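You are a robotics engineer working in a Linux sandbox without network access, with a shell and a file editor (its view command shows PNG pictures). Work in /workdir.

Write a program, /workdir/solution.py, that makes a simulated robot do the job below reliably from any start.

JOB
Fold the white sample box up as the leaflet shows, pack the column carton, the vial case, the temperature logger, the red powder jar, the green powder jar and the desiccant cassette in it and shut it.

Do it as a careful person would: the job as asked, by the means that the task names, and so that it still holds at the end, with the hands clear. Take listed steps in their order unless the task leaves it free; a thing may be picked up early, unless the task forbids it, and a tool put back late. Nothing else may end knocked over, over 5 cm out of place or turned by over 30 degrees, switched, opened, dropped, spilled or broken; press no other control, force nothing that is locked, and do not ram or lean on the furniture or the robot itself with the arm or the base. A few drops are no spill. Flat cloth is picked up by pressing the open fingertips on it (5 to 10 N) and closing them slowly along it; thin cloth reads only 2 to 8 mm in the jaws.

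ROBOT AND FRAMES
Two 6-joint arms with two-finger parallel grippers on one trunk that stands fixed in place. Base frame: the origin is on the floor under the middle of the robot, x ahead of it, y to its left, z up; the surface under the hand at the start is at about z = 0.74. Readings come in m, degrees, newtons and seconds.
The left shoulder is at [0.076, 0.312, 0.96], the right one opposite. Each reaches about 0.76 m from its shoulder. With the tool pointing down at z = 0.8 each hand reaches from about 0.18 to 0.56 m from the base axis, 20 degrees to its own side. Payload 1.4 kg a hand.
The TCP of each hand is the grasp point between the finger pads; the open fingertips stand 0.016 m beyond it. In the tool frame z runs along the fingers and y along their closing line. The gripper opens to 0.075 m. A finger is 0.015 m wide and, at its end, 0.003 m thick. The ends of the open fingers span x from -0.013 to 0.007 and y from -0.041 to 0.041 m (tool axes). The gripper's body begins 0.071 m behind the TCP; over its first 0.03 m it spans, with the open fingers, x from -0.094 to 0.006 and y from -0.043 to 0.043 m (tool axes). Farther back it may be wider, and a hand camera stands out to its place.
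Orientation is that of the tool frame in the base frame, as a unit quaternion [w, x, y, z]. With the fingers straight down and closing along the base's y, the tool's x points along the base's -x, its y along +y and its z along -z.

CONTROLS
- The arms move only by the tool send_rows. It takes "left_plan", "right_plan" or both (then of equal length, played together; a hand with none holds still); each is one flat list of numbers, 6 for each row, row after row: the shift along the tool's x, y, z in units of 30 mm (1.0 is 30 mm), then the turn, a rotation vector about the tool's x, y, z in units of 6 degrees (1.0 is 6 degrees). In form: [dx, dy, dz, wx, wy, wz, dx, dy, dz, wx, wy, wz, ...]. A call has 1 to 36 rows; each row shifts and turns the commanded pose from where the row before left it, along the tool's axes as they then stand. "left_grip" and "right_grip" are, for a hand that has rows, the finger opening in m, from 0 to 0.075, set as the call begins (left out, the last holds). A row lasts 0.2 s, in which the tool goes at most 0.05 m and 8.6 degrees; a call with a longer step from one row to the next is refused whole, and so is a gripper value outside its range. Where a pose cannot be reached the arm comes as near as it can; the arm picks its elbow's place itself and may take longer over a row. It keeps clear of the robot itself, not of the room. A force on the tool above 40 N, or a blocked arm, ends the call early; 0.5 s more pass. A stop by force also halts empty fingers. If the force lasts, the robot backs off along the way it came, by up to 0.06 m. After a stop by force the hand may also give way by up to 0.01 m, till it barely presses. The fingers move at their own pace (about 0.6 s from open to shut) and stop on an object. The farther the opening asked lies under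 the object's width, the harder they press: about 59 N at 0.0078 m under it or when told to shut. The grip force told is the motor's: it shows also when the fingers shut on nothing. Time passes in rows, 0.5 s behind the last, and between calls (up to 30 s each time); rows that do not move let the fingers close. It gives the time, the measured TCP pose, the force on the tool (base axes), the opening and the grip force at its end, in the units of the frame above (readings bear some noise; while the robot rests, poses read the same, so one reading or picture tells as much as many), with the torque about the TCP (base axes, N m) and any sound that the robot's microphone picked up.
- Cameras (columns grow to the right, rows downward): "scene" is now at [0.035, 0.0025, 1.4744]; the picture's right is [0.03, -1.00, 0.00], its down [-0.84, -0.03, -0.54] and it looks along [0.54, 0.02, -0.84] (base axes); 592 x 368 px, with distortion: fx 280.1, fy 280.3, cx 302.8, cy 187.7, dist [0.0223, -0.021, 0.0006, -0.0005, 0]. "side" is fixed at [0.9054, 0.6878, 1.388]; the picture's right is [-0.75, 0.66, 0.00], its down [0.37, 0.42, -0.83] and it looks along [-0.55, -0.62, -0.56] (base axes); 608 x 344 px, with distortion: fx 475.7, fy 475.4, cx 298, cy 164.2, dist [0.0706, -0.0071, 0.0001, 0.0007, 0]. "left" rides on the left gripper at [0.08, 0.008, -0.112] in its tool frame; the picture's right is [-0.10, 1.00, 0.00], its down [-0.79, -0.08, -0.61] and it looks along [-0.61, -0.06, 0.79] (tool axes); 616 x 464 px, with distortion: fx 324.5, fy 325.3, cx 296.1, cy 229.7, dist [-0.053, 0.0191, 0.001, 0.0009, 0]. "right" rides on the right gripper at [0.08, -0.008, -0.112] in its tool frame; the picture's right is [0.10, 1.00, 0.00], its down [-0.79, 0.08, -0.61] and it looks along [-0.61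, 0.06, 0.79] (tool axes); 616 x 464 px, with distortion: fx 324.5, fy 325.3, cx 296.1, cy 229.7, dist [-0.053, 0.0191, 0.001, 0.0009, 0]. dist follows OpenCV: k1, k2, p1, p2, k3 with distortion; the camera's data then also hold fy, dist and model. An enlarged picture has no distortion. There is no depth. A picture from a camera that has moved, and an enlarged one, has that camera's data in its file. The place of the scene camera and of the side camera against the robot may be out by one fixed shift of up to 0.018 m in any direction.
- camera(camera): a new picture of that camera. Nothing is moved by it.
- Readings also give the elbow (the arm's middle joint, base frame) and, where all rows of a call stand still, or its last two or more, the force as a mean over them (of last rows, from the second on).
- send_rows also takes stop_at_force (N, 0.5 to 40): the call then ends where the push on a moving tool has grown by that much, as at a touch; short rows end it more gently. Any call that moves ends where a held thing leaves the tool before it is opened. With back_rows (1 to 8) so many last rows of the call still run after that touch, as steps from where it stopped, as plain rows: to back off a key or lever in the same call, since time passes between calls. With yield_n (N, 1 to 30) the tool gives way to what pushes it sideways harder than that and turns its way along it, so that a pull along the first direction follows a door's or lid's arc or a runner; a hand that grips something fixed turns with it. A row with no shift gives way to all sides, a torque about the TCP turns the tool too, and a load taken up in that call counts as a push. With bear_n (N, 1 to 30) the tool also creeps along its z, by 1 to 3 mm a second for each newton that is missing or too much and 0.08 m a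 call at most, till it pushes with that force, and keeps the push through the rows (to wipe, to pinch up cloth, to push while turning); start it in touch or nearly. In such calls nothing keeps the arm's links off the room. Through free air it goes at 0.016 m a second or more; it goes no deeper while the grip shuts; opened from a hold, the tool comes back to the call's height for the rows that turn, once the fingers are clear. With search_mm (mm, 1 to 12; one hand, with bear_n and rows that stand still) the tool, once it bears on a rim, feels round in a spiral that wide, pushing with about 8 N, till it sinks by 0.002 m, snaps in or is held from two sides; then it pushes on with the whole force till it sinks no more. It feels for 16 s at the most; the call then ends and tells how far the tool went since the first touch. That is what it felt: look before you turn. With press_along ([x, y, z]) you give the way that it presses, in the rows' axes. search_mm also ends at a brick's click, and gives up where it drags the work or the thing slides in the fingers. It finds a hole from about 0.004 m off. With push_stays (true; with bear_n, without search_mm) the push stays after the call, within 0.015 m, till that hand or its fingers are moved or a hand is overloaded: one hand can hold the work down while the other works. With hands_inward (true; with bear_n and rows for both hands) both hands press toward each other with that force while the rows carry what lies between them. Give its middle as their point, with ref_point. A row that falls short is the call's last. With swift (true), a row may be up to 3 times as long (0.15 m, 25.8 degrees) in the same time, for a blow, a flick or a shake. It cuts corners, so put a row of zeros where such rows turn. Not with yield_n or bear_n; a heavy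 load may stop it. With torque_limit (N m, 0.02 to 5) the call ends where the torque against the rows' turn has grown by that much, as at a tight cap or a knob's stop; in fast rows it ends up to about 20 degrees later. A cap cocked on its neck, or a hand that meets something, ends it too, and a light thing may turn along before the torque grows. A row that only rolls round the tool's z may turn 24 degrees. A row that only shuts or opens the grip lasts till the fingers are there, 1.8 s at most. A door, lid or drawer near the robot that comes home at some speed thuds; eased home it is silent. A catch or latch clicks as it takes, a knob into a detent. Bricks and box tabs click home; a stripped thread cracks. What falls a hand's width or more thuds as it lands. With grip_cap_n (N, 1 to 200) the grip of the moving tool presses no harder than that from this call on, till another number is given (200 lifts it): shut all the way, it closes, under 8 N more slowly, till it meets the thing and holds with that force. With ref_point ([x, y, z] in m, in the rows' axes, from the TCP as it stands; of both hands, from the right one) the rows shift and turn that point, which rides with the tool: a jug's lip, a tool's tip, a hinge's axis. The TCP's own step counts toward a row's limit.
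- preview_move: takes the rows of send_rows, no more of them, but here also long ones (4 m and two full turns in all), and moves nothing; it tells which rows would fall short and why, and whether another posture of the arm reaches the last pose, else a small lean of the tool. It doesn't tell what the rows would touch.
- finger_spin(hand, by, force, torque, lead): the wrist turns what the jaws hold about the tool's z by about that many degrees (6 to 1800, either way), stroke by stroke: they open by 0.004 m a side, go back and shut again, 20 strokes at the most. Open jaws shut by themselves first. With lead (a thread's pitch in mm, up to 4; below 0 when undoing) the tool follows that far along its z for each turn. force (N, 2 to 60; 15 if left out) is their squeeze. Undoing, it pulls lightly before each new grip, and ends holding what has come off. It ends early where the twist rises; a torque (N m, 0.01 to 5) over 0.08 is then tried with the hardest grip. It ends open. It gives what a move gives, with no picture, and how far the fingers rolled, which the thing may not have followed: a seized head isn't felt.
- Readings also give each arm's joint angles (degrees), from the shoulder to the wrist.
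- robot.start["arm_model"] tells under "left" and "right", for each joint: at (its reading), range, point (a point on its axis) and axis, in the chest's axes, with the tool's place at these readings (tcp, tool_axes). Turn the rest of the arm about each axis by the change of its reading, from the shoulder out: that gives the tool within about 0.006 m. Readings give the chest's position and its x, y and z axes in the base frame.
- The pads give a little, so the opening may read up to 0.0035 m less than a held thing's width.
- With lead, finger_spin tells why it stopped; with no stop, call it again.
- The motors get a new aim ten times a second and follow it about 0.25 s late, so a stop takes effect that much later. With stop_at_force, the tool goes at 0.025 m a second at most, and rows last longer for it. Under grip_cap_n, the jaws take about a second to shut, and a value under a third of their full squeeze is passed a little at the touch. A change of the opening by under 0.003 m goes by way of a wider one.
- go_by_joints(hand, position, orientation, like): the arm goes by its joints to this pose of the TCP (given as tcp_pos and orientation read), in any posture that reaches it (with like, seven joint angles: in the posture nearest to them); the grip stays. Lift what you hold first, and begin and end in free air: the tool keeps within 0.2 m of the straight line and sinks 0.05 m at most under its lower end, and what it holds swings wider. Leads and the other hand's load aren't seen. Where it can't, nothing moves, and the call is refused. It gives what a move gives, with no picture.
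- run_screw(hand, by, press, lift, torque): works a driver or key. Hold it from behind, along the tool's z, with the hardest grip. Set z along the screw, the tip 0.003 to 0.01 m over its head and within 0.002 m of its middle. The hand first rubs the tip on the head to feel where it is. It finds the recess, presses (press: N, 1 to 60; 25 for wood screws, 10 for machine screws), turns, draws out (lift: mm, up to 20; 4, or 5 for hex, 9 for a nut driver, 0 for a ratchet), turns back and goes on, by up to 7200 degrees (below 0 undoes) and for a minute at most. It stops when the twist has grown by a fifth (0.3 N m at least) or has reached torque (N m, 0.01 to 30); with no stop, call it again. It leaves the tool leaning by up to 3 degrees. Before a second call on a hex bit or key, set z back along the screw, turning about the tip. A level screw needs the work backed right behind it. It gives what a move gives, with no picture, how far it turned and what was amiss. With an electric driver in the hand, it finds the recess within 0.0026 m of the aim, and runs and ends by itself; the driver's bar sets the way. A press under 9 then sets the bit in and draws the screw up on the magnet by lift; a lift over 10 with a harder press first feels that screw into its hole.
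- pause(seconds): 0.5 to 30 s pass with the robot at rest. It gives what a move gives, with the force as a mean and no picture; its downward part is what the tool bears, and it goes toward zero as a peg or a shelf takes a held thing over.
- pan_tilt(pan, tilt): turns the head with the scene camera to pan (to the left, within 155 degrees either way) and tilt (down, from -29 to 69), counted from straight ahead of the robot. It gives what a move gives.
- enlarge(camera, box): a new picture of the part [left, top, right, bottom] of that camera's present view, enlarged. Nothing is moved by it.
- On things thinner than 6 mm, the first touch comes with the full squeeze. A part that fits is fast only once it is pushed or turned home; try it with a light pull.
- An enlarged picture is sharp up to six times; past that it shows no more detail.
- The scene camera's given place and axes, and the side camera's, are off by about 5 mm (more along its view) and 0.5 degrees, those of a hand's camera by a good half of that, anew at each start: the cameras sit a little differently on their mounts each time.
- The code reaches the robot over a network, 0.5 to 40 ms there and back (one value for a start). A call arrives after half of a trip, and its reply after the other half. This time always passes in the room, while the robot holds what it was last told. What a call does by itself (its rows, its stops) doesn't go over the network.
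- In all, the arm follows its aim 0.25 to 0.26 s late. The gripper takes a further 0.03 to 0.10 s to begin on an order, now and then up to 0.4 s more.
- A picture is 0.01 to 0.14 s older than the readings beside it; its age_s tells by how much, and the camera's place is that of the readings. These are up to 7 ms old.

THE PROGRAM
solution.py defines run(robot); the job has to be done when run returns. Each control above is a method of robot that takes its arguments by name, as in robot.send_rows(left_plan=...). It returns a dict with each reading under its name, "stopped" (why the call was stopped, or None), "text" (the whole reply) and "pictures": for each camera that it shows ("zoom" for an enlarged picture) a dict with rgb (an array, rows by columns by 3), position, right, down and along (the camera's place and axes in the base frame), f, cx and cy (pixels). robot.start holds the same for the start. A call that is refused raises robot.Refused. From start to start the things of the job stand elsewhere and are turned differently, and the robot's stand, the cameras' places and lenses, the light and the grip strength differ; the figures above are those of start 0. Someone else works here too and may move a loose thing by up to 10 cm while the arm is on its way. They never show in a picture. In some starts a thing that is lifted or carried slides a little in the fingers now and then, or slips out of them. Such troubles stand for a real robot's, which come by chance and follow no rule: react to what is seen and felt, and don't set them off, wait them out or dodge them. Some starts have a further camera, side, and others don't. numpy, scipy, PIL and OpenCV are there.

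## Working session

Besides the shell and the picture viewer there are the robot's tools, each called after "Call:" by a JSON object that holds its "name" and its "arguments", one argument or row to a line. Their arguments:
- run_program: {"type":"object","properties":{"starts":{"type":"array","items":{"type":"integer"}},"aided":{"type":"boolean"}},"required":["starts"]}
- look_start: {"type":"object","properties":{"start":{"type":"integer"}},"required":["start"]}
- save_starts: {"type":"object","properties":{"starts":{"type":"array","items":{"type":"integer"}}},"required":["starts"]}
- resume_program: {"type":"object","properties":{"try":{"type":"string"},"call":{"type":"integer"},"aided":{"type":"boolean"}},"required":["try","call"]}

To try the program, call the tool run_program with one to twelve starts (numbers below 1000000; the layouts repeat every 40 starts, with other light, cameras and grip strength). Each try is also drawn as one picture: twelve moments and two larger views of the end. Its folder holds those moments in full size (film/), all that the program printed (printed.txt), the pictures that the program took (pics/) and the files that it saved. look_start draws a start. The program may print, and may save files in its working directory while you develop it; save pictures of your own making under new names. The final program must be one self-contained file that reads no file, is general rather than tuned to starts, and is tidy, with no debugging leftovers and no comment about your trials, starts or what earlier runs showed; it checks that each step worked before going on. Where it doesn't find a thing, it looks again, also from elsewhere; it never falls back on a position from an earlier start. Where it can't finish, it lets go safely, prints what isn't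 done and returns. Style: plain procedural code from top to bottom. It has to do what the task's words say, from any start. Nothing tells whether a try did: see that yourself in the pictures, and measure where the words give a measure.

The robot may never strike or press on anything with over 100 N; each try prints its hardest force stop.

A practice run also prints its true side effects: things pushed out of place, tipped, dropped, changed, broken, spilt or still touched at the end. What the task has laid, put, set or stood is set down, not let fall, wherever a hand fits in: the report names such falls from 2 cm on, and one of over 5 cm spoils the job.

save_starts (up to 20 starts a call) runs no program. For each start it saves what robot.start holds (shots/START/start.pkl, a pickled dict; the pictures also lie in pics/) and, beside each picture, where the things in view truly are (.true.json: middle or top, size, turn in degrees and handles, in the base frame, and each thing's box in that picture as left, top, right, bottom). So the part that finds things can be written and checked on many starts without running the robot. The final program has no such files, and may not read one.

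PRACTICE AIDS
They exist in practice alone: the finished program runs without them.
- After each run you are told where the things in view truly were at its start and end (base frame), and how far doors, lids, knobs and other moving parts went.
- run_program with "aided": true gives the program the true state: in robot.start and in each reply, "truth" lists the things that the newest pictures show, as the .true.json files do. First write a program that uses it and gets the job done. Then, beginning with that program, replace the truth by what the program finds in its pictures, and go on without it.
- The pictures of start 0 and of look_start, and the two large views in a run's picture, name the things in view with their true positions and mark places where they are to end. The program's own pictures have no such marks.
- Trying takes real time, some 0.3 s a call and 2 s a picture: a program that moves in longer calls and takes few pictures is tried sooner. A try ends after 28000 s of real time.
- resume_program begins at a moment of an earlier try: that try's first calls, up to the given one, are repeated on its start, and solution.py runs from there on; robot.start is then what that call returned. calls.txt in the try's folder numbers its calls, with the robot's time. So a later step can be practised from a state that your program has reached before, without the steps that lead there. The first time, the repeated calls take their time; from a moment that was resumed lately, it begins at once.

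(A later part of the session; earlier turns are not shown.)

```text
truly, at the start (base frame, m): white sample box middle [0.489, -0.189, 0.741], turned 173.0 degrees; column carton middle [0.602, 0.15, 0.754], turned -91.0 degrees; white sample box inside top [0.489, -0.191, 0.743], turned 173.0 degrees; vial case middle [0.535, 0.197, 0.754], turned -100.0 degrees; temperature logger middle [0.528, 0.103, 0.752], turned -14.0 degrees; red powder jar middle [0.463, 0.209, 0.754], turned -94.0 degrees; green powder jar middle [0.457, 0.11, 0.754], turned -94.0 degrees; desiccant cassette middle [0.402, 0.163, 0.753], turned -99.0 degrees; white sample box right front ear middle [0.379, -0.061, 0.741], turned to -0.0 degrees (shut 90.0, open 0.0); white sample box right side middle [0.365, -0.173, 0.741], turned to 0.0 degrees (shut 90.0, open 0.0); steel sample tray middle [0.502, 0.157, 0.746], turned -94.0 degrees; white sample box front wall middle [0.504, -0.079, 0.741], turned to -0.0 degrees (shut 90.0, open 0.0); white sample box wall top middle [0.507, -0.052, 0.741], turned to -0.0 degrees (shut 90.0, open 0.0); white sample box right back ear middle [0.351, -0.282, 0.741], turned to 0.0 degrees (shut 90.0, open 0.0); white sample box inner wall middle [0.511, -0.025, 0.741], turned to -0.0 degrees (shut 90.0, open 0.0); white sample box back wall middle [0.475, -0.299, 0.741], turned to -0.0 degrees (shut 90.0, open 0.0)
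truly, at the end (base frame, m): white sample box middle [0.358, -0.102, 0.741], turned -175.0 degrees; column carton middle [0.424, -0.104, 0.753], turned -84.0 degrees; white sample box inside top [0.359, -0.103, 0.743], turned -175.0 degrees; vial case middle [0.378, -0.144, 0.753], turned -85.0 degrees; temperature logger middle [0.378, -0.067, 0.751], turned -87.0 degrees; red powder jar middle [0.321, -0.158, 0.753], turned -90.0 degrees; green powder jar middle [0.3, -0.116, 0.753], turned -90.0 degrees; desiccant cassette middle [0.334, -0.071, 0.752], turned -86.0 degrees; white sample box right back ear middle [0.291, -0.191, 0.766], turned to 89.5 degrees (shut 90.0, open 0.0); white sample box back wall middle [0.366, -0.189, 0.766], turned to 87.5 degrees (shut 90.0, open 0.0); white sample box left back ear middle [0.44, -0.178, 0.766], turned to 89.5 degrees (shut 90.0, open 0.0); white sample box lid middle [0.359, -0.109, 0.786], turned to 94.7 degrees (shut 90.0, open 0.0); white sample box right lid wing middle [0.262, -0.114, 0.768], turned to 88.5 degrees (shut 90.0, open 0.0); white sample box right side middle [0.257, -0.11, 0.766], turned to 89.6 degrees (shut 90.0, open 0.0)
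truly, parts that move: white sample box right front ear turns from 90 (shut) to 0 (open) degrees: -0 at the start, -35.2 to 145.2 on the way, 89.6 at the end; white sample box right side turns from 90 (shut) to 0 (open) degrees: 0 at the start, 0 to 148.4 on the way, 89.6 at the end; white sample box front wall turns from 90 (shut) to 0 (open) degrees: -0 at the start, -0.2 to 90.6 on the way, 89.4 at the end; white sample box wall top turns from 90 (shut) to 0 (open) degrees: -0 at the start, -0.1 to 90.3 on the way, 88 at the end; white sample box right back ear turns from 90 (shut) to 0 (open) degrees: 0 at the start, -35.2 to 147.7 on the way, 89.5 at the end; white sample box inner wall turns from 90 (shut) to 0 (open) degrees: -0 at the start, -0.2 to 123.2 on the way, 91.1 at the end; white sample box back wall turns from 90 (shut) to 0 (open) degrees: -0 at the start, -1.7 to 90.5 on the way, 87.5 at the end; white sample box right lid wing turns from 90 (shut) to 0 (open) degrees: 0 at the start, 0 to 151.4 on the way, 88.5 at the end
The box is folded, packed and shut.

start 41: the program ran to its end; ended at 1232 s after 614 calls; force stops 1, the hardest at 40 N; side effects: none; picture: runs/094_start41/film.png
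truly, at the start (base frame, m): white sample box middle [0.371, -0.174, 0.741], turned 164.0 degrees; column carton middle [0.503, 0.162, 0.754], turned -82.0 degrees; white sample box inside top [0.371, -0.176, 0.743], turned 164.0 degrees; vial case middle [0.43, 0.198, 0.754], turned -91.0 degrees; temperature logger middle [0.438, 0.104, 0.752], turned -5.0 degrees; red powder jar middle [0.358, 0.2, 0.754], turned -85.0 degrees; green powder jar middle [0.366, 0.1, 0.754], turned -85.0 degrees; desiccant cassette middle [0.304, 0.145, 0.753], turned -90.0 degrees; white sample box right side middle [0.25, -0.141, 0.741], turned to 0.0 degrees (shut 90.0, open 0.0); white sample box right front ear middle [0.28, -0.032, 0.741], turned to -0.0 degrees (shut 90.0, open 0.0); white sample box front wall middle [0.401, -0.068, 0.741], turned to -0.0 degrees (shut 90.0, open 0.0); white sample box wall top middle [0.408, -0.041, 0.741], turned to -0.0 degrees (shut 90.0, open 0.0); steel sample tray middle [0.404, 0.154, 0.746], turned -85.0 degrees; white sample box right back ear middle [0.221, -0.247, 0.741], turned to 0.0 degrees (shut 90.0, open 0.0); white sample box inner wall middle [0.415, -0.015, 0.741], turned to -0.0 degrees (shut 90.0, open 0.0); white sample box back wall middle [0.341, -0.281, 0.741], turned to -0.0 degrees (shut 90.0, open 0.0)
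truly, at the end (base frame, m): white sample box middle [0.387, -0.156, 0.741], turned 171.0 degrees; column carton middle [0.458, -0.172, 0.753], turned -99.0 degrees; white sample box inside top [0.387, -0.158, 0.743], turned 171.0 degrees; vial case middle [0.401, -0.199, 0.753], turned -99.0 degrees; temperature logger middle [0.417, -0.122, 0.751], turned -99.0 degrees; red powder jar middle [0.337, -0.201, 0.753], turned -90.0 degrees; green powder jar middle [0.328, -0.153, 0.753], turned -95.0 degrees; desiccant cassette middle [0.374, -0.117, 0.752], turned -99.0 degrees; white sample box back wall middle [0.373, -0.243, 0.766], turned to 87.5 degrees (shut 90.0, open 0.0); white sample box right back ear middle [0.3, -0.226, 0.766], turned to 89.4 degrees (shut 90.0, open 0.0); white sample box left back ear middle [0.448, -0.25, 0.766], turned to 89.4 degrees (shut 90.0, open 0.0); white sample box lid middle [0.386, -0.163, 0.787], turned to 94.1 degrees (shut 90.0, open 0.0); white sample box right lid wing middle [0.292, -0.145, 0.769], turned to 93.9 degrees (shut 90.0, open 0.0); folded teal scrub top middle [0.419, 0.636, 0.769], turned -89.0 degrees; white sample box right side middle [0.287, -0.14, 0.766], turned to 89.6 degrees (shut 90.0, open 0.0); white sample box left lid wing middle [0.482, -0.176, 0.769], turned to 92.0 degrees (shut 90.0, open 0.0)
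truly, parts that move: white sample box right side turns from 90 (shut) to 0 (open) degrees: 0 at the start, 0 to 146.4 on the way, 89.6 at the end; white sample box right front ear turns from 90 (shut) to 0 (open) degrees: -0 at the start, -27.9 to 147.6 on the way, 89.6 at the end; white sample box front wall turns from 90 (shut) to 0 (open) degrees: -0 at the start, -0.2 to 90.4 on the way, 89.4 at the end; white sample box wall top turns from 90 (shut) to 0 (open) degrees: -0 at the start, -0.1 to 97.3 on the way, 93.6 at the end; white sample box right back ear turns from 90 (shut) to 0 (open) degrees: 0 at the start, -27.9 to 146.2 on the way, 89.4 at the end; white sample box inner wall turns from 90 (shut) to 0 (open) degrees: -0 at the start, -0 to 111.1 on the way, 85.5 at the end; white sample box back wall turns from 90 (shut) to 0 (open) degrees: -0 at the start, -0.2 to 90.5 on the way, 87.5 at the end; white sample box lid turns from 90 (shut) to 0 (open) degrees: -0 at the start, -0.8 to 94.1 on the way, 94.1 at the end
The box is folded, packed and shut.

start 42: the program ran to its end; ended at 1250 s after 625 calls; force stops 1, the hardest at 40 N; side effects: none; picture: runs/094_start42/film.png
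truly, at the start (base frame, m): white sample box middle [0.322, -0.243, 0.741], turned 164.0 degrees; column carton middle [0.437, 0.1, 0.754], turned -89.0 degrees; white sample box inside top [0.322, -0.244, 0.743], turned 164.0 degrees; vial case middle [0.369, 0.144, 0.754], turned -98.0 degrees; temperature logger middle [0.366, 0.05, 0.752], turned -12.0 degrees; red powder jar middle [0.297, 0.155, 0.754], turned -92.0 degrees; green powder jar middle [0.294, 0.055, 0.754], turned -92.0 degrees; desiccant cassette middle [0.238, 0.107, 0.753], turned -97.0 degrees; steel sample tray middle [0.338, 0.103, 0.746], turned -92.0 degrees; white sample box front wall middle [0.352, -0.136, 0.741], turned to -0.0 degrees (shut 90.0, open 0.0); white sample box wall top middle [0.36, -0.11, 0.741], turned to -0.0 degrees (shut 90.0, open 0.0); white sample box inner wall middle [0.367, -0.084, 0.741], turned to -0.0 degrees (shut 90.0, open 0.0); white sample box right front ear middle [0.232, -0.1, 0.741], turned to -0.0 degrees (shut 90.0, open 0.0); white sample box right side middle [0.201, -0.208, 0.741], turned to 0.0 degrees (shut 90.0, open 0.0); white sample box left front ear middle [0.474, -0.169, 0.741], turned to -0.0 degrees (shut 90.0, open 0.0); white sample box left side middle [0.443, -0.277, 0.741], turned to 0.0 degrees (shut 90.0, open 0.0)
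truly, at the end (base frame, m): white sample box middle [0.367, -0.148, 0.741], turned 172.0 degrees; column carton middle [0.435, -0.164, 0.753], turned -97.0 degrees; white sample box inside top [0.367, -0.15, 0.743], turned 172.0 degrees; vial case middle [0.379, -0.193, 0.753], turned -97.0 degrees; temperature logger middle [0.394, -0.114, 0.751], turned -99.0 degrees; red powder jar middle [0.319, -0.194, 0.753], turned -100.0 degrees; green powder jar middle [0.307, -0.144, 0.753], turned -100.0 degrees; desiccant cassette middle [0.351, -0.106, 0.752], turned -97.0 degrees; white sample box back wall middle [0.355, -0.235, 0.766], turned to 87.5 degrees (shut 90.0, open 0.0); white sample box right back ear middle [0.281, -0.221, 0.766], turned to 89.4 degrees (shut 90.0, open 0.0); folded teal scrub top middle [0.369, 0.586, 0.769], turned -89.0 degrees; white sample box left back ear middle [0.429, -0.241, 0.766], turned to 89.4 degrees (shut 90.0, open 0.0); white sample box lid middle [0.366, -0.155, 0.787], turned to 94.4 degrees (shut 90.0, open 0.0); folded teal scrub top middle [0.386, 0.591, 0.749], turned -91.0 degrees; white sample box right lid wing middle [0.271, -0.14, 0.768], turned to 93.6 degrees (shut 90.0, open 0.0); white spill cloth middle [0.539, 0.308, 0.758], its own corners [[0.612, 0.327, 0.743], [0.494, 0.267, 0.743], [0.415, 0.373, 0.743], [0.655, 0.371, 0.743]], 45% lying open
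truly, parts that move: white sample box front wall turns from 90 (shut) to 0 (open) degrees: -0 at the start, -0.3 to 90.7 on the way, 89.4 at the end; white sample box wall top turns from 90 (shut) to 0 (open) degrees: -0 at the start, -0.1 to 84.3 on the way, 82.5 at the end; white sample box inner wall turns from 90 (shut) to 0 (open) degrees: -0 at the start, -0.3 to 130.7 on the way, 96.6 at the end; white sample box right front ear turns from 90 (shut) to 0 (open) degrees: -0 at the start, -26 to 144.6 on the way, 89.6 at the end; white sample box right side turns from 90 (shut) to 0 (open) degrees: 0 at the start, 0 to 145.5 on the way, 89.6 at the end; white sample box left front ear turns from 90 (shut) to 0 (open) degrees: -0 at the start, -16.9 to 145.5 on the way, 89.6 at the end; white sample box left side turns from 90 (shut) to 0 (open) degrees: 0 at the start, 0 to 142.2 on the way, 88.8 at the end; white sample box back wall turns from 90 (shut) to 0 (open) degrees: -0 at the start, -1.5 to 90.5 on the way, 87.5 at the end
The box is folded, packed and shut.

start 43: the program ran to its end; ended at 1345 s after 652 calls; force stops 0; side effects: none; picture: runs/094_start43/film.png
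truly, at the start (base frame, m): white sample box middle [0.431, -0.24, 0.741], turned -178.0 degrees; column carton middle [0.526, 0.111, 0.754], turned -82.0 degrees; white sample box inside top [0.431, -0.242, 0.743], turned -178.0 degrees; vial case middle [0.452, 0.146, 0.754], turned -91.0 degrees; temperature logger middle [0.461, 0.053, 0.752], turned -5.0 degrees; red powder jar middle [0.38, 0.148, 0.754], turned -85.0 degrees; green powder jar middle [0.389, 0.048, 0.754], turned -85.0 degrees; desiccant cassette middle [0.326, 0.093, 0.753], turned -90.0 degrees; white sample box right front ear middle [0.302, -0.131, 0.741], turned to -0.0 degrees (shut 90.0, open 0.0); folded teal scrub top middle [0.469, 0.586, 0.769], turned -89.0 degrees; white sample box wall top middle [0.427, -0.102, 0.741], turned to -0.0 degrees (shut 90.0, open 0.0); white sample box front wall middle [0.428, -0.129, 0.741], turned to -0.0 degrees (shut 90.0, open 0.0); white sample box inner wall middle [0.426, -0.075, 0.741], turned to -0.0 degrees (shut 90.0, open 0.0); white sample box right side middle [0.305, -0.243, 0.741], turned to 0.0 degrees (shut 90.0, open 0.0); folded teal scrub top middle [0.486, 0.591, 0.749], turned -91.0 degrees; white sample box right back ear middle [0.309, -0.354, 0.741], turned to 0.0 degrees (shut 90.0, open 0.0)
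truly, at the end (base frame, m): white sample box middle [0.355, -0.124, 0.741], turned -176.0 degrees; column carton middle [0.424, -0.126, 0.753], turned -86.0 degrees; vial case middle [0.376, -0.165, 0.753], turned -86.0 degrees; temperature logger middle [0.377, -0.087, 0.751], turned -91.0 degrees; red powder jar middle [0.317, -0.181, 0.753], turned -81.0 degrees; green powder jar middle [0.299, -0.133, 0.753], turned -81.0 degrees; desiccant cassette middle [0.333, -0.089, 0.752], turned -85.0 degrees; white sample box right back ear middle [0.287, -0.213, 0.766], turned to 89.4 degrees (shut 90.0, open 0.0); white sample box back wall middle [0.362, -0.211, 0.766], turned to 87.4 degrees (shut 90.0, open 0.0); white sample box left back ear middle [0.436, -0.202, 0.766], turned to 89.4 degrees (shut 90.0, open 0.0); folded teal scrub top middle [0.469, 0.586, 0.769], turned -89.0 degrees; white sample box lid middle [0.356, -0.131, 0.788], turned to 93.7 degrees (shut 90.0, open 0.0); white sample box right lid wing middle [0.26, -0.135, 0.769], turned to 92.7 degrees (shut 90.0, open 0.0); white sample box right side middle [0.254, -0.132, 0.766], turned to 89.6 degrees (shut 90.0, open 0.0); folded teal scrub top middle [0.486, 0.591, 0.749], turned -91.0 degrees
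truly, parts that move: white sample box right front ear turns from 90 (shut) to 0 (open) degrees: -0 at the start, -23.5 to 147.2 on the way, 89.6 at the end; white sample box wall top turns from 90 (shut) to 0 (open) degrees: -0 at the start, -0.1 to 90 on the way, 88 at the end; white sample box front wall turns from 90 (shut) to 0 (open) degrees: -0 at the start, -0.2 to 90.6 on the way, 89.4 at the end; white sample box inner wall turns from 90 (shut) to 0 (open) degrees: -0 at the start, -0.2 to 123.1 on the way, 91.2 at the end; white sample box right side turns from 90 (shut) to 0 (open) degrees: 0 at the start, 0 to 144.7 on the way, 89.6 at the end; white sample box right back ear turns from 90 (shut) to 0 (open) degrees: 0 at the start, -23.5 to 147.7 on the way, 89.4 at the end; white sample box right lid wing turns from 90 (shut) to 0 (open) degrees: 0 at the start, 0 to 158.6 on the way, 92.7 at the end; white sample box lid turns from 90 (shut) to 0 (open) degrees: 0 at the start, -0.7 to 93.7 on the way, 93.7 at the end
The box is folded, packed and shut.
```

```bash
cd /workdir; for s in 38; do echo == $s; cat runs/094_start$s/printed.txt; tail -50 runs/094_start$s/log.txt | cut -c1-230; done
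```

```text
== 38
#339 goal 78,43 at -84,62,46 roll27 F [ 1. -1. -5.] o46 g1  
  #340 TEXT ["left hand out of reach, approached as far as the arm can: row 1 (row 1: the arm would meet the robot's body; short by 0.011 m and 2.0 degrees)"]
#340 goal 81,34 at -84,65,43 roll26 F [0. 0. 0.] o46 g1  
  peek #340 tuck_inner_wall
  look #347 t707 F=52 T=3 I=71 () [ 369. -240.   -9.] 0.42 
CHECKPOINT front347 t 707.0
     roll d38 o53 r15 f23 g0  
     roll d38 o54 r30 f26 g0  
#355 stand 86 True d38.0 o53.6 r30.4 g0  
  glance #356 [ 368. -241.   -9.] 
#358 upright True d37.5 o57.4 r31.0 g0  
#361 goal 78,52 at -83,62,58 roll27 F [ 1. -2. -4.] o46 g0  
#362 goal 78,43 at -84,62,46 roll27 F [ 0. -1. -6.] o46 g1  
  #363 TEXT ["left hand out of reach, approached as far as the arm can: row 1 (row 1: the arm would meet the robot's body; short by 0.014 m and 2.0 degrees)"]
#363 goal 81,34 at -83,64,44 roll27 F [0. 0. 0.] o46 g1  
  peek #363 tuck_inner_wall
  look #370 t748 F=53 T=2 I=72 () [ 369. -246.   -9.] 0.43 
CHECKPOINT front370 t 748.5
     roll d37 o55 r14 f23 g0  
     roll d37 o55 r31 f26 g0  
#378 stand 86 True d37.0 o54.8 r31.2 g0  
  glance #379 [ 368. -246.   -9.] 
#381 upright True d36.8 o56.5 r31.6 g0  
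#384 goal 78,52 at -83,62,58 roll27 F [ 1. -2. -3.] o46 g1  
#385 goal 78,43 at -84,62,47 roll27 F [ 0. -1. -6.] o46 g1  
  #386 TEXT ["left hand out of reach, approached as far as the arm can: row 1 (row 1: the arm would meet the robot's body; short by 0.011 m and 2.0 degrees)"]
#386 goal 81,34 at -84,64,45 roll27 F [0. 0. 0.] o46 g1  
  peek #386 tuck_inner_wall
  look #393 t789 F=52 T=5 I=71 () [ 368. -251.   -9.] 0.42 
d trouble_with(step)
              ~~~~~~~~~~~~^^^^^^
  File "solution.py", line 2351, in trouble_with
    r = _tidy_trouble(step)
  File "solution.py", line 2137, in trouble_with
    step()
    ~~~~^^
  File "solution.py", line 1723, in roll_in_front
    make_hem()
    ~~~~~~~~^^
  File "solution.py", line 2311, in g
    if before: before(caller, *a, **k)
               ~~~~~~^^^^^^^^^^^^^^^^^
  File "solution.py", line 2345, in <lambda>
    _wrap('make_hem', lambda c: checkpoint('front'))
                                ~~~~~~~~~~^^^^^^^^^
  File "solution.py", line 2201, in checkpoint
    if _DEV['hems'] > 4: raise TimeoutError()
                         ^^^^^^^^^^^^^^^^^^^^
TimeoutError
```

```bash
cd /workdir && for s in 32 36; do echo == $s; sed -n '/CHECKPOINT s5/,$p' runs/094_start$s/log.txt | cut -c1-170 | head -90; done; grep -h "held #" runs/094_start*/log.txt | cut -c1-100; grep TROUBLE runs/094_start*/log.txt
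```

```text
== 32
CHECKPOINT s5_575 t 1198.0
  shift from [ 451. -170.  -11.] to [ 404. -172.    0.]
  look #584 t1219  () [ 402. -174.    0.] 0.32 
   raise #586   R [-290.  353.] L [-7.  4.]
   raise #590   R [-193.  186.] L [-8.  4.]
   raise #591   R [-275.  109.] L [-8.  4.]
   raise #592   R [-267.  181.] L [-8.  4.]
   sweep #596   R [-50. 178.] L [-8.  4.]
   sweep #597   R [-240.  113.] L [-9.  4.]
  look #601 t1279 B=45 L=0 () [ 402. -175.    0.] 0.27 
CHECKPOINT s6_601 t 1278.7
  look #602 t1279  () [ 402. -174.    0.] 0.28 
  spot #605 colum hand 0.4 None 
  pick #610 colum [-82.  26.  18.  17.] spot [67. -8.] o28
  held #613 0.9 [ 1.9  4.1 17.1] None
  NOT CARRIED #618
  look #620 t1311  () [ 402. -177.    0.] 0.23 
  spot #623 colum hand 0.4 None 
  pick #628 colum [-91.  26.  18.  17.] spot [67. -8.] o29
  held #631 0.9 [ 2.   4.6 16.9] None
  #634 STOP row 4 (left hand): the force on the tool changed by as much of 4
  NOT CARRIED #637
  look #639 t1340  () [ 404. -176.   -0.] 0.20 
  spot #642 colum hand 0.7 None 
  pick #644 colum None spot [67. -8.] o52
  look #646 t1354  () [ 404. -176.   -0.] 0.20 
  spot #649 colum hand 0.6 None 
  pick #651 colum None spot [67. -8.] o52
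  look #653 t1369  () [ 404. -176.   -0.] 0.20 
  spot #656 vial  hand 0.4 None 
  pick #659 vial  [-92.  26.   0.   5.] spot [ 15. -41.] o41
  look #669 t1397  () [ 404. -177.   -0.] 0.19 
  spot #672 tempe hand 0.3 None 
  pick #677 tempe [-6. 26. -0.  7.] spot [20. 31.] o24
  look #685 t1425  () [ 404. -177.   -0.] 0.19 
  spot #688 red p hand 0.6 None 
  pick #691 red p [-90.  26.   0.   0.] spot [-44. -52.] o35
  NOT CARRIED #697
  look #699 t1452  () [ 404. -177.   -0.] 0.19 
  spot #702 red p hand 0.7 None 
  pick #704 red p None spot [-44. -52.] o60
  look #706 t1466  () [ 404. -178.   -0.] 0.17 
  spot #709 red p hand 0.7 None 
  pick #711 red p None spot [-44. -52.] o60
  look #713 t1482  () [ 403. -178.   -0.] 0.15 
  spot #716 red p hand 0.7 None 
  pick #718 red p None spot [-44. -52.] o60
  look #720 t1496  () [ 403. -178.   -0.] 0.15 
  spot #723 green hand 0.5 None 
  pick #727 green [-90.  26.   0.   0.] spot [-60.  -7.] o35
  look #736 t1524  () [ 403. -178.   -0.] 0.15 
  spot #737 green  9.0 None 
  spot #738 green  9.0 None 
  spot #740 green hand 9.0 None 
  spot #742 green hand 9.0 None 
  spot #744 green hand 9.0 None 
TROUBLE packing the green powder jar was not found
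CHECKPOINT trouble745 t 1538.7
  look #746 t1539  () [ 403. -178.   -0.] 0.15 
  spot #747 green  9.0 None 
  spot #748 green  9.0 None 
  spot #750 green hand 9.0 None 
  spot #752 green hand 9.0 None 
  spot #754 green hand 9.0 None 
TROUBLE packing the green powder jar was not found
CHECKPOINT trouble755 t 1553.4
== 36
CHECKPOINT s5_451 t 911.2
  shift from [ 387. -208.   -1.] to [ 380. -144.   -8.]
  look #461 t931  () [ 377. -145.   -8.] 0.41 
   raise #463   R [-318.  348.] L [-7.  1.]
   raise #469   R [-194.  188.] L [-8.  1.]
   raise #470   R [-275.  110.] L [-8.  1.]
   raise #471   R [-270.  184.] L [-8.  1.]
   sweep #475   R [-50. 179.] L [-8.  1.]
   sweep #476   R [-239.  112.] L [-9.  1.]
  look #480 t988 B=45 L=-2 () [ 377. -145.   -8.] 0.39 
CHECKPOINT s6_480 t 988.5
  look #481 t988  () [ 377. -145.   -8.] 0.40 
  spot #484 colum hand 0.6 None 
  pick #488 colum [-91.  26.   0.   0.] spot [67. -8.] o28
  held #491 1.0 [ 0.8 -0.8 17.1] None
  look #498 t1019  () [ 377. -145.   -8.] 0.40 
  spot #501 vial  hand 0.2 None 
  pick #506 vial  None spot [ 15. -41.] o66
  look #508 t1036  () [ 377. -145.   -8.] 0.40 
  spot #509 vial   0.3 None SIDE
  spot #511 vial  hand 0.3 None SIDE
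  pick #516 vial  [-107.   18.    0.    0.] spot [ 15. -41.] o20
  look #526 t1064  () [ 378. -146.   -8.] 0.38 
  spot #527 vial   0.6 None SIDE
  spot #529 tempe hand 0.3 None 
  pick #533 tempe [-15.  18.  -0.   0.] spot [20. 31.] o23
  look #542 t1092  () [ 377. -146.   -8.] 0.38 
  spot #543 vial   0.4 None SIDE
  spot #545 red p hand 0.5 None 
  pick #549 red p [-90.  18.   0.   0.] spot [-44. -52.] o35
  look #559 t1119  () [ 378. -146.   -8.] 0.37 
  spot #560 vial   0.4 None SIDE
  spot #562 green hand 0.6 None 
  pick #566 green [-90.  18.   0.   0.] spot [-60.  -7.] o35
  look #574 t1145  () [ 378. -146.   -8.] 0.37 
  spot #575 vial   0.4 None SIDE
  spot #577 desic hand 1.5 None 
  pick #581 desic [-98.  26.   0.   0.] spot [-17.  33.] o34
  look #590 t1172  () [ 378. -146.   -8.] 0.37 
  spot #591 vial   0.5 None SIDE
CHECKPOINT s7_591 t 1171.5
   sweep #596   R [-21. 168.] L [91. 44.]
   lower #597   R [  6. 143.] L [91. 44.]
   lower #598   R [ 15. 115.] L [91. 44.]
   lower #599   R [ 15. 115.] L [135.  99.]
   lower #600   R [20. 91.] L [135.  99.]
   both #602   R [18. 90.] L [93. 77.]
   both #603   R [19. 89.] L [79. 70.]
   both #604   R [19. 89.] L [64. 68.]
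   both #605   R [20. 69.] L [68. 53.]
   shut_ #606   R [20. 68.] L [179. 122.]
   shut_ #607   R [20. 48.] L [179. 123.]
   shut_ #608   R [21. 48.] L [179. 123.]
  look #612 t1221 B=93 L=88 LF=89 () [ 374. -157.   -9.] 0.35 
  lid_shut True 
CHECKPOINT s8_612 t 1221.2
  held #613 0.9 [ 1.9  4.1 17.1] None
  held #631 0.9 [ 2.   4.6 16.9] None
  held #552 0.8 [-0.2  8.7 17.1] None
  held #510 1.0 [-0.7  1.  16.1] None
  held #538 1.1 [-1.3 -0.2 16.2] None
  held #695 0.8 [-1.8 -4.4 17. ] None
  held #491 1.0 [ 0.8 -0.8 17.1] None
  held #508 1.2 [-0.4  2.7 17.1] None
  held #496 1.0 [-1.6 -0.5 17.1] None
  held #609 0.8 [ 0.3 -2.9 13.5] None
  held #501 1.0 [-0.5 33.1 17.1] None
  held #511 1.0 [ 0.1 -0.1 17.1] None
  held #544 None None None
runs/094_start32/log.txt:TROUBLE packing the green powder jar was not found
runs/094_start32/log.txt:TROUBLE packing the green powder jar was not found
```

```bash
cd /workdir && cat src/l_pack.py
```

```text
# ---------------------------------------------------------------- packing

PAD = vec(-3, 0, 8)


def grasp_pose(foot, heading, lean, roll, back, width):
    """The tool at a thing that stands on `foot`. `heading` is the way that the fingers' sloping edge faces, `back` the offset from the middle."""
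    R = turn(Z * heading) @ turn(X * roll) @ turn(-Y * lean) @ DOWN
    low = 2 + 10 * sin(lean) + 8 * cos(lean) + abs(sin(roll)) * (width / 2 + 3)
    return foot - turn(Z * heading) @ X * back + Z * low - R @ PAD, R


def way_in(spot, width, lean, back):
    """The poses from over the front wall down to a spot of the bottom, and the arm's margin along them."""
    def way(roll):
        put = grasp_pose(on_box(*spot, CARD), state['place'][2] - 90, lean, roll, back, width)
        return (put[0] + box_axes() @ vec(0, max(-spot[1], 0), 68), put[1]), raised(put, 28), put

    def margin(poses):
        return room('left', poses, 60, park_pose('right'))

    poses = first_fit((way(roll) for roll in (0, 6, 12)[:2 + (spot[0] > -30)]), margin, 12)
    return poses, margin(poses)


def packing_room():
    return least(way_in(spot, width, 26, 0.2 * (length - width))[1] for (length, width, _), spot, _ in GOODS.values())


def choose_grasp(found, spot):
    """A grasp (heading, lean, roll, offset) that leaves the arm room at the thing and at its spot in the box."""
    (length, width, _), foot = found['size'], found['foot']
    radial = atan2(*(foot - ARM_BASE['left'])[1::-1])
    headings = [found['heading'] + 180 * k for k in range(-2, 3)] if length > width else [-90, -60, -120, -30, 0, 30]
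    headings = [heading for heading in headings if abs(heading - radial) < 112]
    inside = {(lean, back * (length - width)): way_in(spot, width, lean, back * (length - width))[1] for back in (0, 0.2) for lean in (18, 26, 8)}
    grasps = [(heading, lean, roll * np.sign(radial - heading), back)
              for roll in (0, 6, 12, 18)[:3 + (width < 30)] for lean, back in inside for heading in headings]

    def margin(grasp):
        pose = grasp_pose(foot, *grasp, width + 20)
        return min(room('left', [pose, raised(pose, 45)], width + 25), inside[grasp[1], grasp[3]], 12) - 0.15 * abs(grasp[2])

    return first_fit(grasps, margin, 10)


def holding(found):
    return abs(opening('left') - found['size'][1] - 1) < 7


def between_walls(pose, width):
    """A grasp; if it is over the box, moved so that the open fingers come down between the walls."""
    x, y, _ = (fingertips(pose) - on_box(0, 0, 0)) @ box_axes()
    if abs(x) > 110 or not -115 < y < 90:
        return pose
    return pose[0] + box_axes() @ vec(np.clip(x, width / 2 - 82, 82 - width / 2) - x, np.clip(y, -55, 55) - y, 0), pose[1]


def pick_up(name, found, spot, unseen):
    """Take a thing in the left hand; with `unseen`, also if that hand's camera doesn't show it. Gives the grasp, or None if it isn't held."""
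    for _ in range(3):
        heading, lean, roll, back = grasp = choose_grasp(found, spot)
        length, width, _ = found['size']
        above = raised(grasp_pose(found['foot'], heading, lean, roll, back + 15 + length / 4, width + 20), 70)
        if not swing('left', above, grip=width + 24, grip_cap_n=200, rest=2):
            return None
        seen = find_thing(name, hand_view('left'))
        if seen is None and not unseen:
            return None
        seen = seen or found
        turned = (seen['heading'] - found['heading'] + 90) % 180 - 90 if length > width else 0
        along, across, _ = turn(-Z * heading) @ (seen['foot'] - found['foot'])
        if abs(along) < 14 and abs(across) < 8 and abs(turned) < 10 and seen['size'] == found['size']:
            break
        found.update(seen)
    else:
        return None
    pose = grasp_pose(found['foot'] + turn(Z * heading) @ vec(along / 4, across / 2, 0), heading + turned / 2, lean, roll, back, width + 20)
    pose = between_walls(pose, width)
    if arrive('left', raised(pose, 28), pose, step=15, within=1.5, tries=2) and set_grip('left', 0, rows=5, grip_cap_n=25) and holding(found):
        if glide('left', [raised(pose, 28)], step=10, rest=0) and holding(found):
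            return grasp
    lift_off('left', 60, grip=width + 24, grip_cap_n=200)
    return None


def held_at(name, put, back):
    """How far behind its middle a long thing is held, as the hand's camera shows it: it may have slid in the fingers."""
    length = GOODS[name][0][0]
    p = where('left')[0]
    seen = length > 100 and find_thing(name, hand_view('left'), TABLE + CARD + p[2] - put[0][2])
    if not seen or seen['misfit'] > 2.5:
        return back
    now = (p + where('left')[1] @ PAD - seen['foot']) @ box_axes()[:, 1]
    return now if abs(now - back) > 7 and abs(now) < length / 2 else back


def carry_in(name, found, spot, grasp):
    """Carry the held thing low to the box and set it down on its spot. False if it didn't get there."""
    width = found['size'][1]
    (over, near, put), _ = way_in(spot, width, grasp[1], grasp[3])
    going = move('left', raised(aim('left'), 42), step=25) and swing('left', over, rest=2) and holding(found)
    if going and (back := held_at(name, put, grasp[3])) != grasp[3]:
        (over, near, put), _ = way_in(spot, width, grasp[1], back)
        going = move('left', over, step=15)
    if going and arrive('left', near, step=15, within=2, tries=1) and holding(found):
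        arrive('left', raised(put, -0.5), step=7, within=3, tries=1)
        set_grip('left', width + 9, rows=2, grip_cap_n=200)
        glide('left', [raised(put, 2), near, raised(over, 8)], step=20, rest=0)
        return True
    if holding(found):
        set_down()
    lift_off('left', max(TABLE + 95 - where('left')[0][2], 10))
    return False


def set_down():
    """Lower whatever the left hand holds until it rests, and open the fingers."""
    regain('left')
    move('left', raised(aim('left'), TABLE + 20 - aim('left')[0][2]), step=8, stop_at_force=6)
    set_grip('left', opening('left') + 12, grip_cap_n=200)


def footprint(found):
    """The least and the greatest x and y of a thing, along the box's axes."""
    corners = ((thing_corners(found) - on_box(0, 0, 0)) @ box_axes())[:, :2]
    return corners.min(0), corners.max(0)


def free_spot(name, things):
    """A thing's own spot on the bottom or, if another thing is in the way there, the nearest free one."""
    length, width, _ = things[name]['size']
    own, half = vec(*GOODS[name][1]), vec(width / 2 + 6, length / 2)
    taken = [footprint(found) for other, found in things.items() if other != name]
    spots = [vec(x, y) for x in np.arange(width / 2 - 78, 82 - width / 2, 4) for y in np.arange(length / 2 - 76, 64 - length / 2, 4)]
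    return first_fit([own] + sorted(spots, key=lambda spot: norm(spot - own)),
                     lambda spot: min(max(*(low - spot - half), *(spot - half - high)) for low, high in taken), 1)


def packed(found, spot, slack):
    """Whether a thing lies in the box, within `slack` mm of a spot and clear of where the wings and the flap come down."""
    low, high = footprint(found)
    return norm((low + high) / 2 - spot) < slack and np.all(low > (-93, -88)) and np.all(high < (93, 71))


def pack():
    tries, slack, spots = dict.fromkeys(GOODS, 0), dict.fromkeys(GOODS, 0), {name: vec(*GOODS[name][1]) for name in GOODS}
    while True:
        look()
        things = find_things()
        name = next((name for name in GOODS if not packed(things[name], spots[name], slack[name])), None)
        if name is None:
            return
        tries[name] += 1
        if tries[name] > 7:
            raise Trouble('the %s could not be packed' % name)
        spots[name] = free_spot(name, things)
        grasp = pick_up(name, things[name], spots[name], tries[name] > 2)
        put_down = grasp is not None and carry_in(name, things[name], spots[name], grasp)
        slack[name] = np.inf if tries[name] > 3 else put_down * (8 + 8 * tries[name])
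```

```bash
cd /workdir && ls runs/094_start32/pics | tail -30 | tr '\n' ' '; sed -n '612,660p' runs/094_start32/calls.txt | cut -c1-200; cat src/g_things.py
```

```text
782_zoom.json 782_zoom.png 783_zoom.json 783_zoom.png 785_left.json 785_left.png 798_zoom.json 798_zoom.png 799_zoom.json 799_zoom.png 800_zoom.json 800_zoom.png 802_left.json 802_left.png 804_left.json 804_left.png 806_left.json 806_left.png 808_zoom.json 808_zoom.png 809_zoom.json 809_zoom.png 810_zoom.json 810_zoom.png 812_left.json 812_left.png 814_left.json 814_left.png 816_left.json 816_left.png 612 1298.5 s send_rows
613 1298.6 s camera
614 1300.0 s send_rows
615 1301.5 s send_rows
616 1303.2 s send_rows
617 1305.0 s send_rows
618 1306.3 s send_rows
619 1311.0 s send_rows
620 1311.0 s enlarge
621 1311.5 s enlarge
622 1316.8 s send_rows
623 1316.8 s camera
624 1319.3 s send_rows
625 1320.2 s send_rows
626 1321.1 s send_rows
627 1323.6 s send_rows
628 1324.7 s send_rows
629 1325.8 s send_rows
630 1327.5 s send_rows
631 1327.5 s camera
632 1328.8 s send_rows
633 1330.3 s send_rows
634 1331.9 s send_rows
635 1333.2 s send_rows
636 1334.7 s send_rows
637 1335.5 s go_by_joints
638 1340.0 s send_rows
639 1340.0 s enlarge
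640 1340.5 s enlarge
641 1345.7 s send_rows
642 1345.7 s camera
643 1348.4 s send_rows
644 1349.7 s send_rows
645 1354.3 s send_rows
646 1354.3 s enlarge
647 1354.7 s enlarge
648 1360.0 s send_rows
649 1360.0 s camera
650 1362.7 s send_rows
651 1364.3 s send_rows
652 1368.8 s send_rows
653 1368.8 s enlarge
654 1369.4 s enlarge
655 1373.9 s send_rows
656 1373.9 s camera
657 1376.4 s send_rows
658 1379.3 s send_rows
659 1380.4 s send_rows
660 1381.4 s send_rows


# ---------------------------------------------------------------- the things to pack
# For each: its length, width and height, its place on the box's bottom (where it lies along y), and its hue in degrees.

GOODS = {'column carton': ((115, 28, 20), (67, -8), 217), 'vial case': ((66, 42, 20), (15, -41), 26),
         'temperature logger': ((58, 24, 17), (20, 31), 52), 'red powder jar': ((36, 36, 21), (-44, -52), 0),
         'green powder jar': ((36, 36, 21), (-60, -7), 135), 'desiccant cassette': ((50, 34, 18), (-22, 34), 272)}


def thing_corners(found, inset=0):
    """Points round a thing's coloured part, `inset` mm inside it; of a jar, that part is its cap."""
    length, width, height = found['size']
    if length == width:
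        corners = [((width / 2 - inset) * cos(a), (width / 2 - inset) * sin(a), z) for a in range(0, 360, 20) for z in (height - 9 + inset, height - inset)]
    else:
        corners = [(x * (length / 2 - inset), y * (width / 2 - inset), z) for x in (-1, 1) for y in (-1, 1) for z in (inset, height - inset)]
    return found['foot'] + np.array(corners) @ turn(Z * found['heading']).T


def coloured_patches(view, hue, scale, strict, gap):
    """The outlines of the patches of some hue, bridging lettering of up to `gap` mm; `scale` is the picture's pixels per mm."""
    smooth = cv2.GaussianBlur(view['rgb'].astype(np.float32) + 4, (0, 0), 0.7)
    pale = smooth[(np.ptp(smooth, axis=-1) < 0.33 * smooth.max(-1)) & (smooth.max(-1) > 90)]
    white = np.median(pale / pale.mean(-1, keepdims=True), 0) if len(pale) else 1
    hues, saturation, value = cv2.split(cv2.cvtColor((smooth / white / 255).astype(np.float32), cv2.COLOR_RGB2HSV))
    off = np.abs((hues - hue + 180) % 360 - 180)
    mask = (off < (13 if hue < 90 else 27)) & (saturation > (0.5 if 10 < hue < 90 else 0.33) * strict) & (value > 0.1)

    def disc(size):
        return cv2.getStructuringElement(cv2.MORPH_ELLIPSE, (int(size * scale) | 1,) * 2)

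    def outlines(mask):
        return cv2.findContours(mask, cv2.RETR_EXTERNAL, cv2.CHAIN_APPROX_NONE)[0]

    mask = cv2.morphologyEx(mask.astype(np.uint8), cv2.MORPH_CLOSE, disc(gap))
    cv2.drawContours(mask, outlines(mask), -1, 1, -1)
    return [cv2.convexHull(outline)[:, 0] for outline in outlines(cv2.morphologyEx(mask, cv2.MORPH_OPEN, disc(4.5)))]


def fit_thing(view, hull, size, floor):
    """The place of a thing of some size whose outline fits a patch best, and the misfit in mm."""
    at, axes = view['pose']
    ray = axes @ vec(*(hull.mean(0) - view['centre']) / view['f'], 1)
    depth = (floor + size[2] * 0.7 - at[2]) / min(ray[2], -0.1)
    ways = np.array([(cos(a), sin(a)) for a in range(0, 360, 10)])
    reach = (hull @ ways.T).max(0) + 0.5

    def thing(x):
        return dict(foot=vec(x[0], x[1], floor), heading=x[2], size=size)

    def misses(x):
        miss = ((project(view, thing_corners(thing(x), 4)) @ ways.T).max(0) - reach) * depth / view['f'][0] + 3
        return miss - 0.75 * miss.mean()

    fit = min((least_squares(misses, vec(*(at + ray * depth)[:2], heading), loss='soft_l1', diff_step=1e-4, max_nfev=25)
               for heading in ((-100, -40, 20) if size[0] != size[1] else (20,))), key=lambda fit: fit.cost)
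    return thing(fit.x), np.sqrt(np.mean(fit.fun ** 2))


def find_thing(name, view, floor=TABLE + 3):
    """A thing's foot, heading and size as it lies, or None if the picture doesn't show it."""
    (length, width, height), _, hue = GOODS[name]
    scale = view['f'][0] * max(-view['pose'][1][2, 2], 0.6) / (view['pose'][0][2] - floor - height)
    best = (3.5, None)
    for strict, gap in ((1, 4.5), (1.3, 4.5), (0.8, 9), (0.6, 9)):
        for hull in coloured_patches(view, hue, scale, strict, gap):
            if 0.2 < cv2.contourArea(hull) / (scale ** 2 * length * width) < 5:
                for size, doubt in (((length, width, height), 0), ((length, height, width), 1))[:1 + (length > width)]:
                    found, misfit = fit_thing(view, hull, size, floor)
                    if misfit + doubt < best[0] and found['foot'][0] > state['table edge'] and norm(found['foot'] - on_box(0, 200, 0)) < 450:
                        best = misfit + doubt, dict(found, misfit=misfit)
        if best[0] < 0.6:
            break
    return best[1]


def find_things():
    """Where each thing is: looked for from above, then in a wider picture, and then with the left hand's camera."""
    found = dict.fromkeys(GOODS)
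    for attempt in range(5):
        if attempt < 2:
            wide = 120 * attempt
            view = scene_view(np.array([on_box(x, y, 0) for x in (-190 - wide, 230 + wide) for y in (-100 - wide, 470 + wide)]))
        else:
            target = on_box(*((0, 0), (-60, 280), (60, 280))[attempt - 2], 0)
            swing('left', looking_pose('left', target, turn(-Z * 30) @ turn(-Y * 20) @ DOWN, 300), rest=2)
            view = hand_view('left')
        found = {name: thing or find_thing(name, view) for name, thing in found.items()}
        if all(found.values()):
            return found
    raise Trouble('the %s was not found' % next(name for name in GOODS if not found[name]))
```

```bash
cd /workdir && cat src/k_front.py; sed -n '/CHECKPOINT s3/,/#339/p' runs/094_start38/log.txt | cut -c1-200 | head -60
```

```text
# ---------------------------------------------------------------- the front wall and its inner wall
# The right hand holds the front wall upright, the left one tucks the inner wall down round the ears and clamps it,
# and the right one presses the wall top until the tabs click into their slots.

FRONT_ROLL = 31


def front_crease():
    return crease_at('front wall', 1, 28, 4.5)


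def stand_front(goal):
    """Raise the front wall toward an angle and hold it there."""
    crease = front_crease()
    pin = widest_pin(crease) + 3.5 * (crease['angle'] > 38)
    pin, start = min(pin, 32.5), np.clip(1.6 * (pin - 32.5), 0, 10) - 2
    if catch_flap(crease, pin, jaw_opening(crease, pin - 1, FRONT_ROLL, goal), FRONT_ROLL, start):
        set_grip('right', None, rows=3, grip_cap_n=14)
    return not state['lost']['right']


def front_upright():
    """See where the held front wall stands and set it upright. False if the finger behind it leaves the inner wall no room."""
    glance(*HEM)
    crease = front_crease()
    pin, width, roll = bite_now(crease)
    goal = jaw_opening(crease, pin, roll, 88)
    if pin + crease['flex'] < 26.5 or abs(goal - width) > 9 or (where('right')[1] @ vec(0, -width / 2, 16) + where('right')[0])[2] > TABLE + 12:
        return False
    if abs(goal - width) > 1:
        set_grip('right', goal, rows=4, grip_cap_n=16)
    return opening('right') < goal + 2.5 and set_grip('right', None, rows=1, grip_cap_n=40)


def hem_pose(y, z, roll, width, lean=11):
    """The left tool with its inner fingertip at (y, z), near the front wall's near end."""
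    R = box_axes() @ turn(-X * roll) @ turn(-Y * lean) @ DOWN
    return on_box(-81, y, z) - R @ vec(6, -width / 2, 16), R


def hem_top_pose(z):
    R = box_axes() @ turn(X * 8) @ turn(Y * 9) @ turn(-Z * 68) @ DOWN
    return on_box(84, 83, z) - R @ vec(-3, 0, 16), R


def hem_press(top, press):
    """A press on the wall top. At a long reach it slants away from the shoulder, which would otherwise be overloaded."""
    out, along = top[0] - ARM_BASE['right'], box_axes() @ X
    reach, relief = norm(out[:2]) - 20, -out[2] * (unit(out[:2]) @ along[:2])
    slant = np.clip((press * reach - 13000) / relief, 0, 9)
    return along * slant - Z * min(press, (13000 + slant * relief) / reach)


def hem_room():
    crease = front_crease()
    plunge = hem_pose(72, 30, 22, 46)
    bent = loaded('left', plunge, wrench(plunge[1], box_axes() @ vec(0, 7, -5)))
    press, clamp = hem_top_pose(53), hem_pose(76, 14, 0, 10, 6)
    margins = (lambda: on_table(on_box(-83, 75, 0)), lambda: 485 - norm((press[0] - ARM_BASE['right'])[:2]),
               lambda: room('left', [clamp, raised(clamp, 75), plunge, bent, hem_pose(57, 62, 28, 46)], 46, park_pose('right')),
               lambda: room('right', [loaded('right', press, wrench(press[1], -Z * 29))], 0, to_read('left', clamp)) - 7,
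               lambda: room('right', [raised(press, 12)], 0, to_read('left', clamp)) - 12,
               lambda: room('right', [press, raised(press, 50), bite_pose(crease, 30, 55, FRONT_ROLL), bite_pose(crease, 5, 75, -2, 115)], 52, park_pose('left')) - 5)
    return least(margin() for margin in margins)


def tuck_inner_wall():
    """Press the inner wall down along an arc and pinch it to the front wall."""
    if not arrive('left', hem_pose(63, 98, 28, 46), hem_pose(63, 80, 28, 46), step=15, within=2, grip=46):
        return False
    for angle, push in ((-8, 2), (8, 5), (25, 7), (42, 8), (58, 8)):
        y, z = 89 - 32 * cos(angle), 57 - 32 * sin(angle)
        pose = hem_pose(y, z, 28 if angle < 50 else 22, 46)
        load = wrench(pose[1], box_axes() @ vec(0, sin(max(angle, 0)), -cos(angle)) * push, vec(6, -23, 16))
        if not glide('left', [pose], [load], rest=2, trail=72) or where('left')[0][2] - pose[0][2] > max(15, 54 - z):
            return False
    return (glide('left', [hem_pose(73, 27, 16, 28)], box_axes() @ vec(0, 6, -5), grip=28, grip_cap_n=55, rest=3, trail=76)
            and glide('left', [hem_pose(75, 26, 12, 16)], box_axes() @ vec(0, 2, -6), grip=0, rest=3, trail=72))


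def leave_hem():
    """Draw the right hand out from beside the left one."""
    p, R = where('right')
    way = [(p + box_axes() @ vec(*by), R) for by in ((0, 0, 0), (7, 1, 14), (22, -6, 44), (40, -30, 74), (45, -100, 105))]
    return glide('right', way, step=12, rest=0, grip=opening('right') + 4, grip_cap_n=200)


def clamp_hem():
    """Take the hem deep between the left fingers."""
    for y, z, roll, width, push in ((78, 34, 4, 12, (0, 0, -5)), (74, 32, 2, 22, (0, 1, -2)), (74, 14, 2, 22, (0, 1, -7)), (79, 14, 0, 10, (0, 0, -5))):
        if not glide('left', [hem_pose(y, z, roll, width, 6)], box_axes() @ vec(*push), grip=width * (width > 20), grip_cap_n=200, rest=3):
            return False
    return True


def press_hem():
    """Press the wall top down while the left fingers let the inner wall slip into its slots."""
    park('right')
    state['angles'].update(dict.fromkeys(SIDE_WALLS, 88))
    glance(*HEM)
    top, clicks = hem_top_pose(53), state['clicks']
    aside = top[0] + box_axes() @ vec(0, -90, 50), top[1]
    if (swing('right', aside, grip=0, grip_cap_n=20) and arrive('right', raised(top, 12), step=15, within=1.5)
            and glide('left', [where('left')], grip=0, grip_cap_n=6, rest=3) and glide('right', [top], -Z * 10) and glide('right', [top], hem_press(top, 29), rest=30)):
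        for width, press in ((15, 29), (26, 29), (0, 29), (26, 29), (0, 31), (26, 31), (0, 33), (26, 33)):
            if state['clicks'] > clicks + 1 or not (glide('right', [top], hem_press(top, press), rest=0) and set_grip('left', width, rows=7, grip_cap_n=30)):
                break
        set_grip('left', 30, rows=15, grip_cap_n=200)
    lift_off('right', 50)
    withdraw('right')


def make_hem():
    make_room(hem_room, 0)
    if not (stand_front(86) and front_upright()):
        dwell(3)
        let_go(front_crease())
    elif swing('left', hem_pose(140, 112, 28, 44), grip=44, grip_cap_n=200) and tuck_inner_wall():
        if leave_hem() and clamp_hem():
            press_hem()
        # A hem that isn't locked springs apart and would cling to half-open fingers.
        glide('left', [raised(where('left'), 12)], grip=72, grip_cap_n=200, rest=4)
        lift_off('left', 85)
    else:
        p, R = where('left')
        glide('left', [(p, R), hem_pose(60, 62, 28, 46), hem_pose(63, 100, 28, 46), hem_pose(140, 110, 28, 46)], step=12, grip=46, rest=0)
        let_go(front_crease())


def hem_locked():
    angles = state['angles']
    return angles['front wall'] > 82 and angles['wall top'] > 74 and flap_angle('inner wall') > 168


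def roll_in_front():
    for _ in range(12):
        state['most press'] = 25
        if flap_angle('front wall') < 13:
            crease_flap('inner wall', 81, 62, 58)
            crease_flap('front wall', 25, 18, 15)
        if flap_angle('front wall') < 42.5:
            make_room(lambda: bite_room(front_crease()), 3)
            if stand_front(82):
                dwell(5)
            let_go(front_crease())
        else:
            make_hem()
        look(*HEM)
        if hem_locked():
            state['angles'].update({**dict.fromkeys(SIDE_WALLS, 89), **{side + ' front ear': 90 for side in SIDES}})
            return
    raise Trouble('the inner wall would not lock')
CHECKPOINT s3_215 t 455.0
-- inner wall lift side 1 a0 room 26 P25
     roll d8 o49 r15 f26 g11  
     roll d8 o47 r35 f28 g9  
  look #228 t480 I=15 () [ 396. -278.   -0.] 0.40 
-- inner wall tip_ side 1 a15 room 26 P25
     roll d26 o64 r15 f24 g6  
     roll d25 o58 r30 f26 g6  
  look #240 t504 I=29 () [ 396. -277.   -0.] 0.40 
-- inner wall tip_ side 1 a29 room 26 P25
     roll d30 o39 r13 f21 g0  
     roll d30 o21 r30 f24 g0  
  look #252 t528 I=74 () [ 396. -276.   -0.] 0.38 
-- front wall lift side 1 a0 room 29 P25
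     roll d3 o51 r15 f26 g16  
     roll d4 o51 r34 f28 g11  
  look #265 t553 F=17 () [ 397. -286.   -0.] 0.40 
-- front wall tip_ side 1 a17 room 29 P25
     roll d14 o61 r15 f22 g11  
     roll d15 o59 r30 f25 g0  
  look #277 t576 F=28 () [ 397. -291.   -0.] 0.41 
     roll d18 o57 r15 f23 g8  
     roll d16 o46 r31 f25 g0  
#285 stand 82 True d16.1 o45.5 r31.1 g0  
  look #290 t603 F=44 T=26 I=49 () [ 397. -290.   -0.] 0.41 
CHECKPOINT front290 t 602.7
  shift from [ 397. -290.   -0.] to [ 368. -228.   -8.]
  look #299 t624  () [ 371. -229.   -8.] 0.39 
     roll d36 o56 r15 f25 g11  
     roll d36 o54 r30 f24 g0  
#307 stand 86 True d36.3 o53.8 r30.0 g0  
  glance #308 [ 371. -230.   -8.] 
#310 upright True d35.8 o55.6 r31.3 g0  
#315 goal 78,52 at -82,61,60 roll27 F [ 1. -2. -4.] o46 g0  
#316 goal 78,43 at -83,61,45 roll27 F [-0. -0. -6.] o46 g2  
  #317 TEXT ["left hand out of reach, approached as far as the arm can: row 1 (row 1: the arm would meet the robot's body; short by 0.003 m and 0.0 degrees)"]
#317 goal 81,34 at -83,64,42 roll27 F [0. 0. 0.] o46 g2  
  peek #317 tuck_inner_wall
  look #324 t666 F=52 T=6 I=67 () [ 370. -235.   -8.] 0.42 
CHECKPOINT front324 t 665.8
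     roll d37 o55 r15 f22 g0  
     roll d38 o55 r31 f25 g0  
#332 stand 86 True d37.7 o54.7 r30.6 g0  
  glance #333 [ 370. -236.   -8.] 
#335 upright True d36.6 o56.4 r31.4 g0  
#338 goal 78,52 at -84,64,56 roll27 F [ 1. -2. -4.] o46 g0  
#339 goal 78,43 at -84,62,46 roll27 F [ 1. -1. -5.] o46 g1  
```

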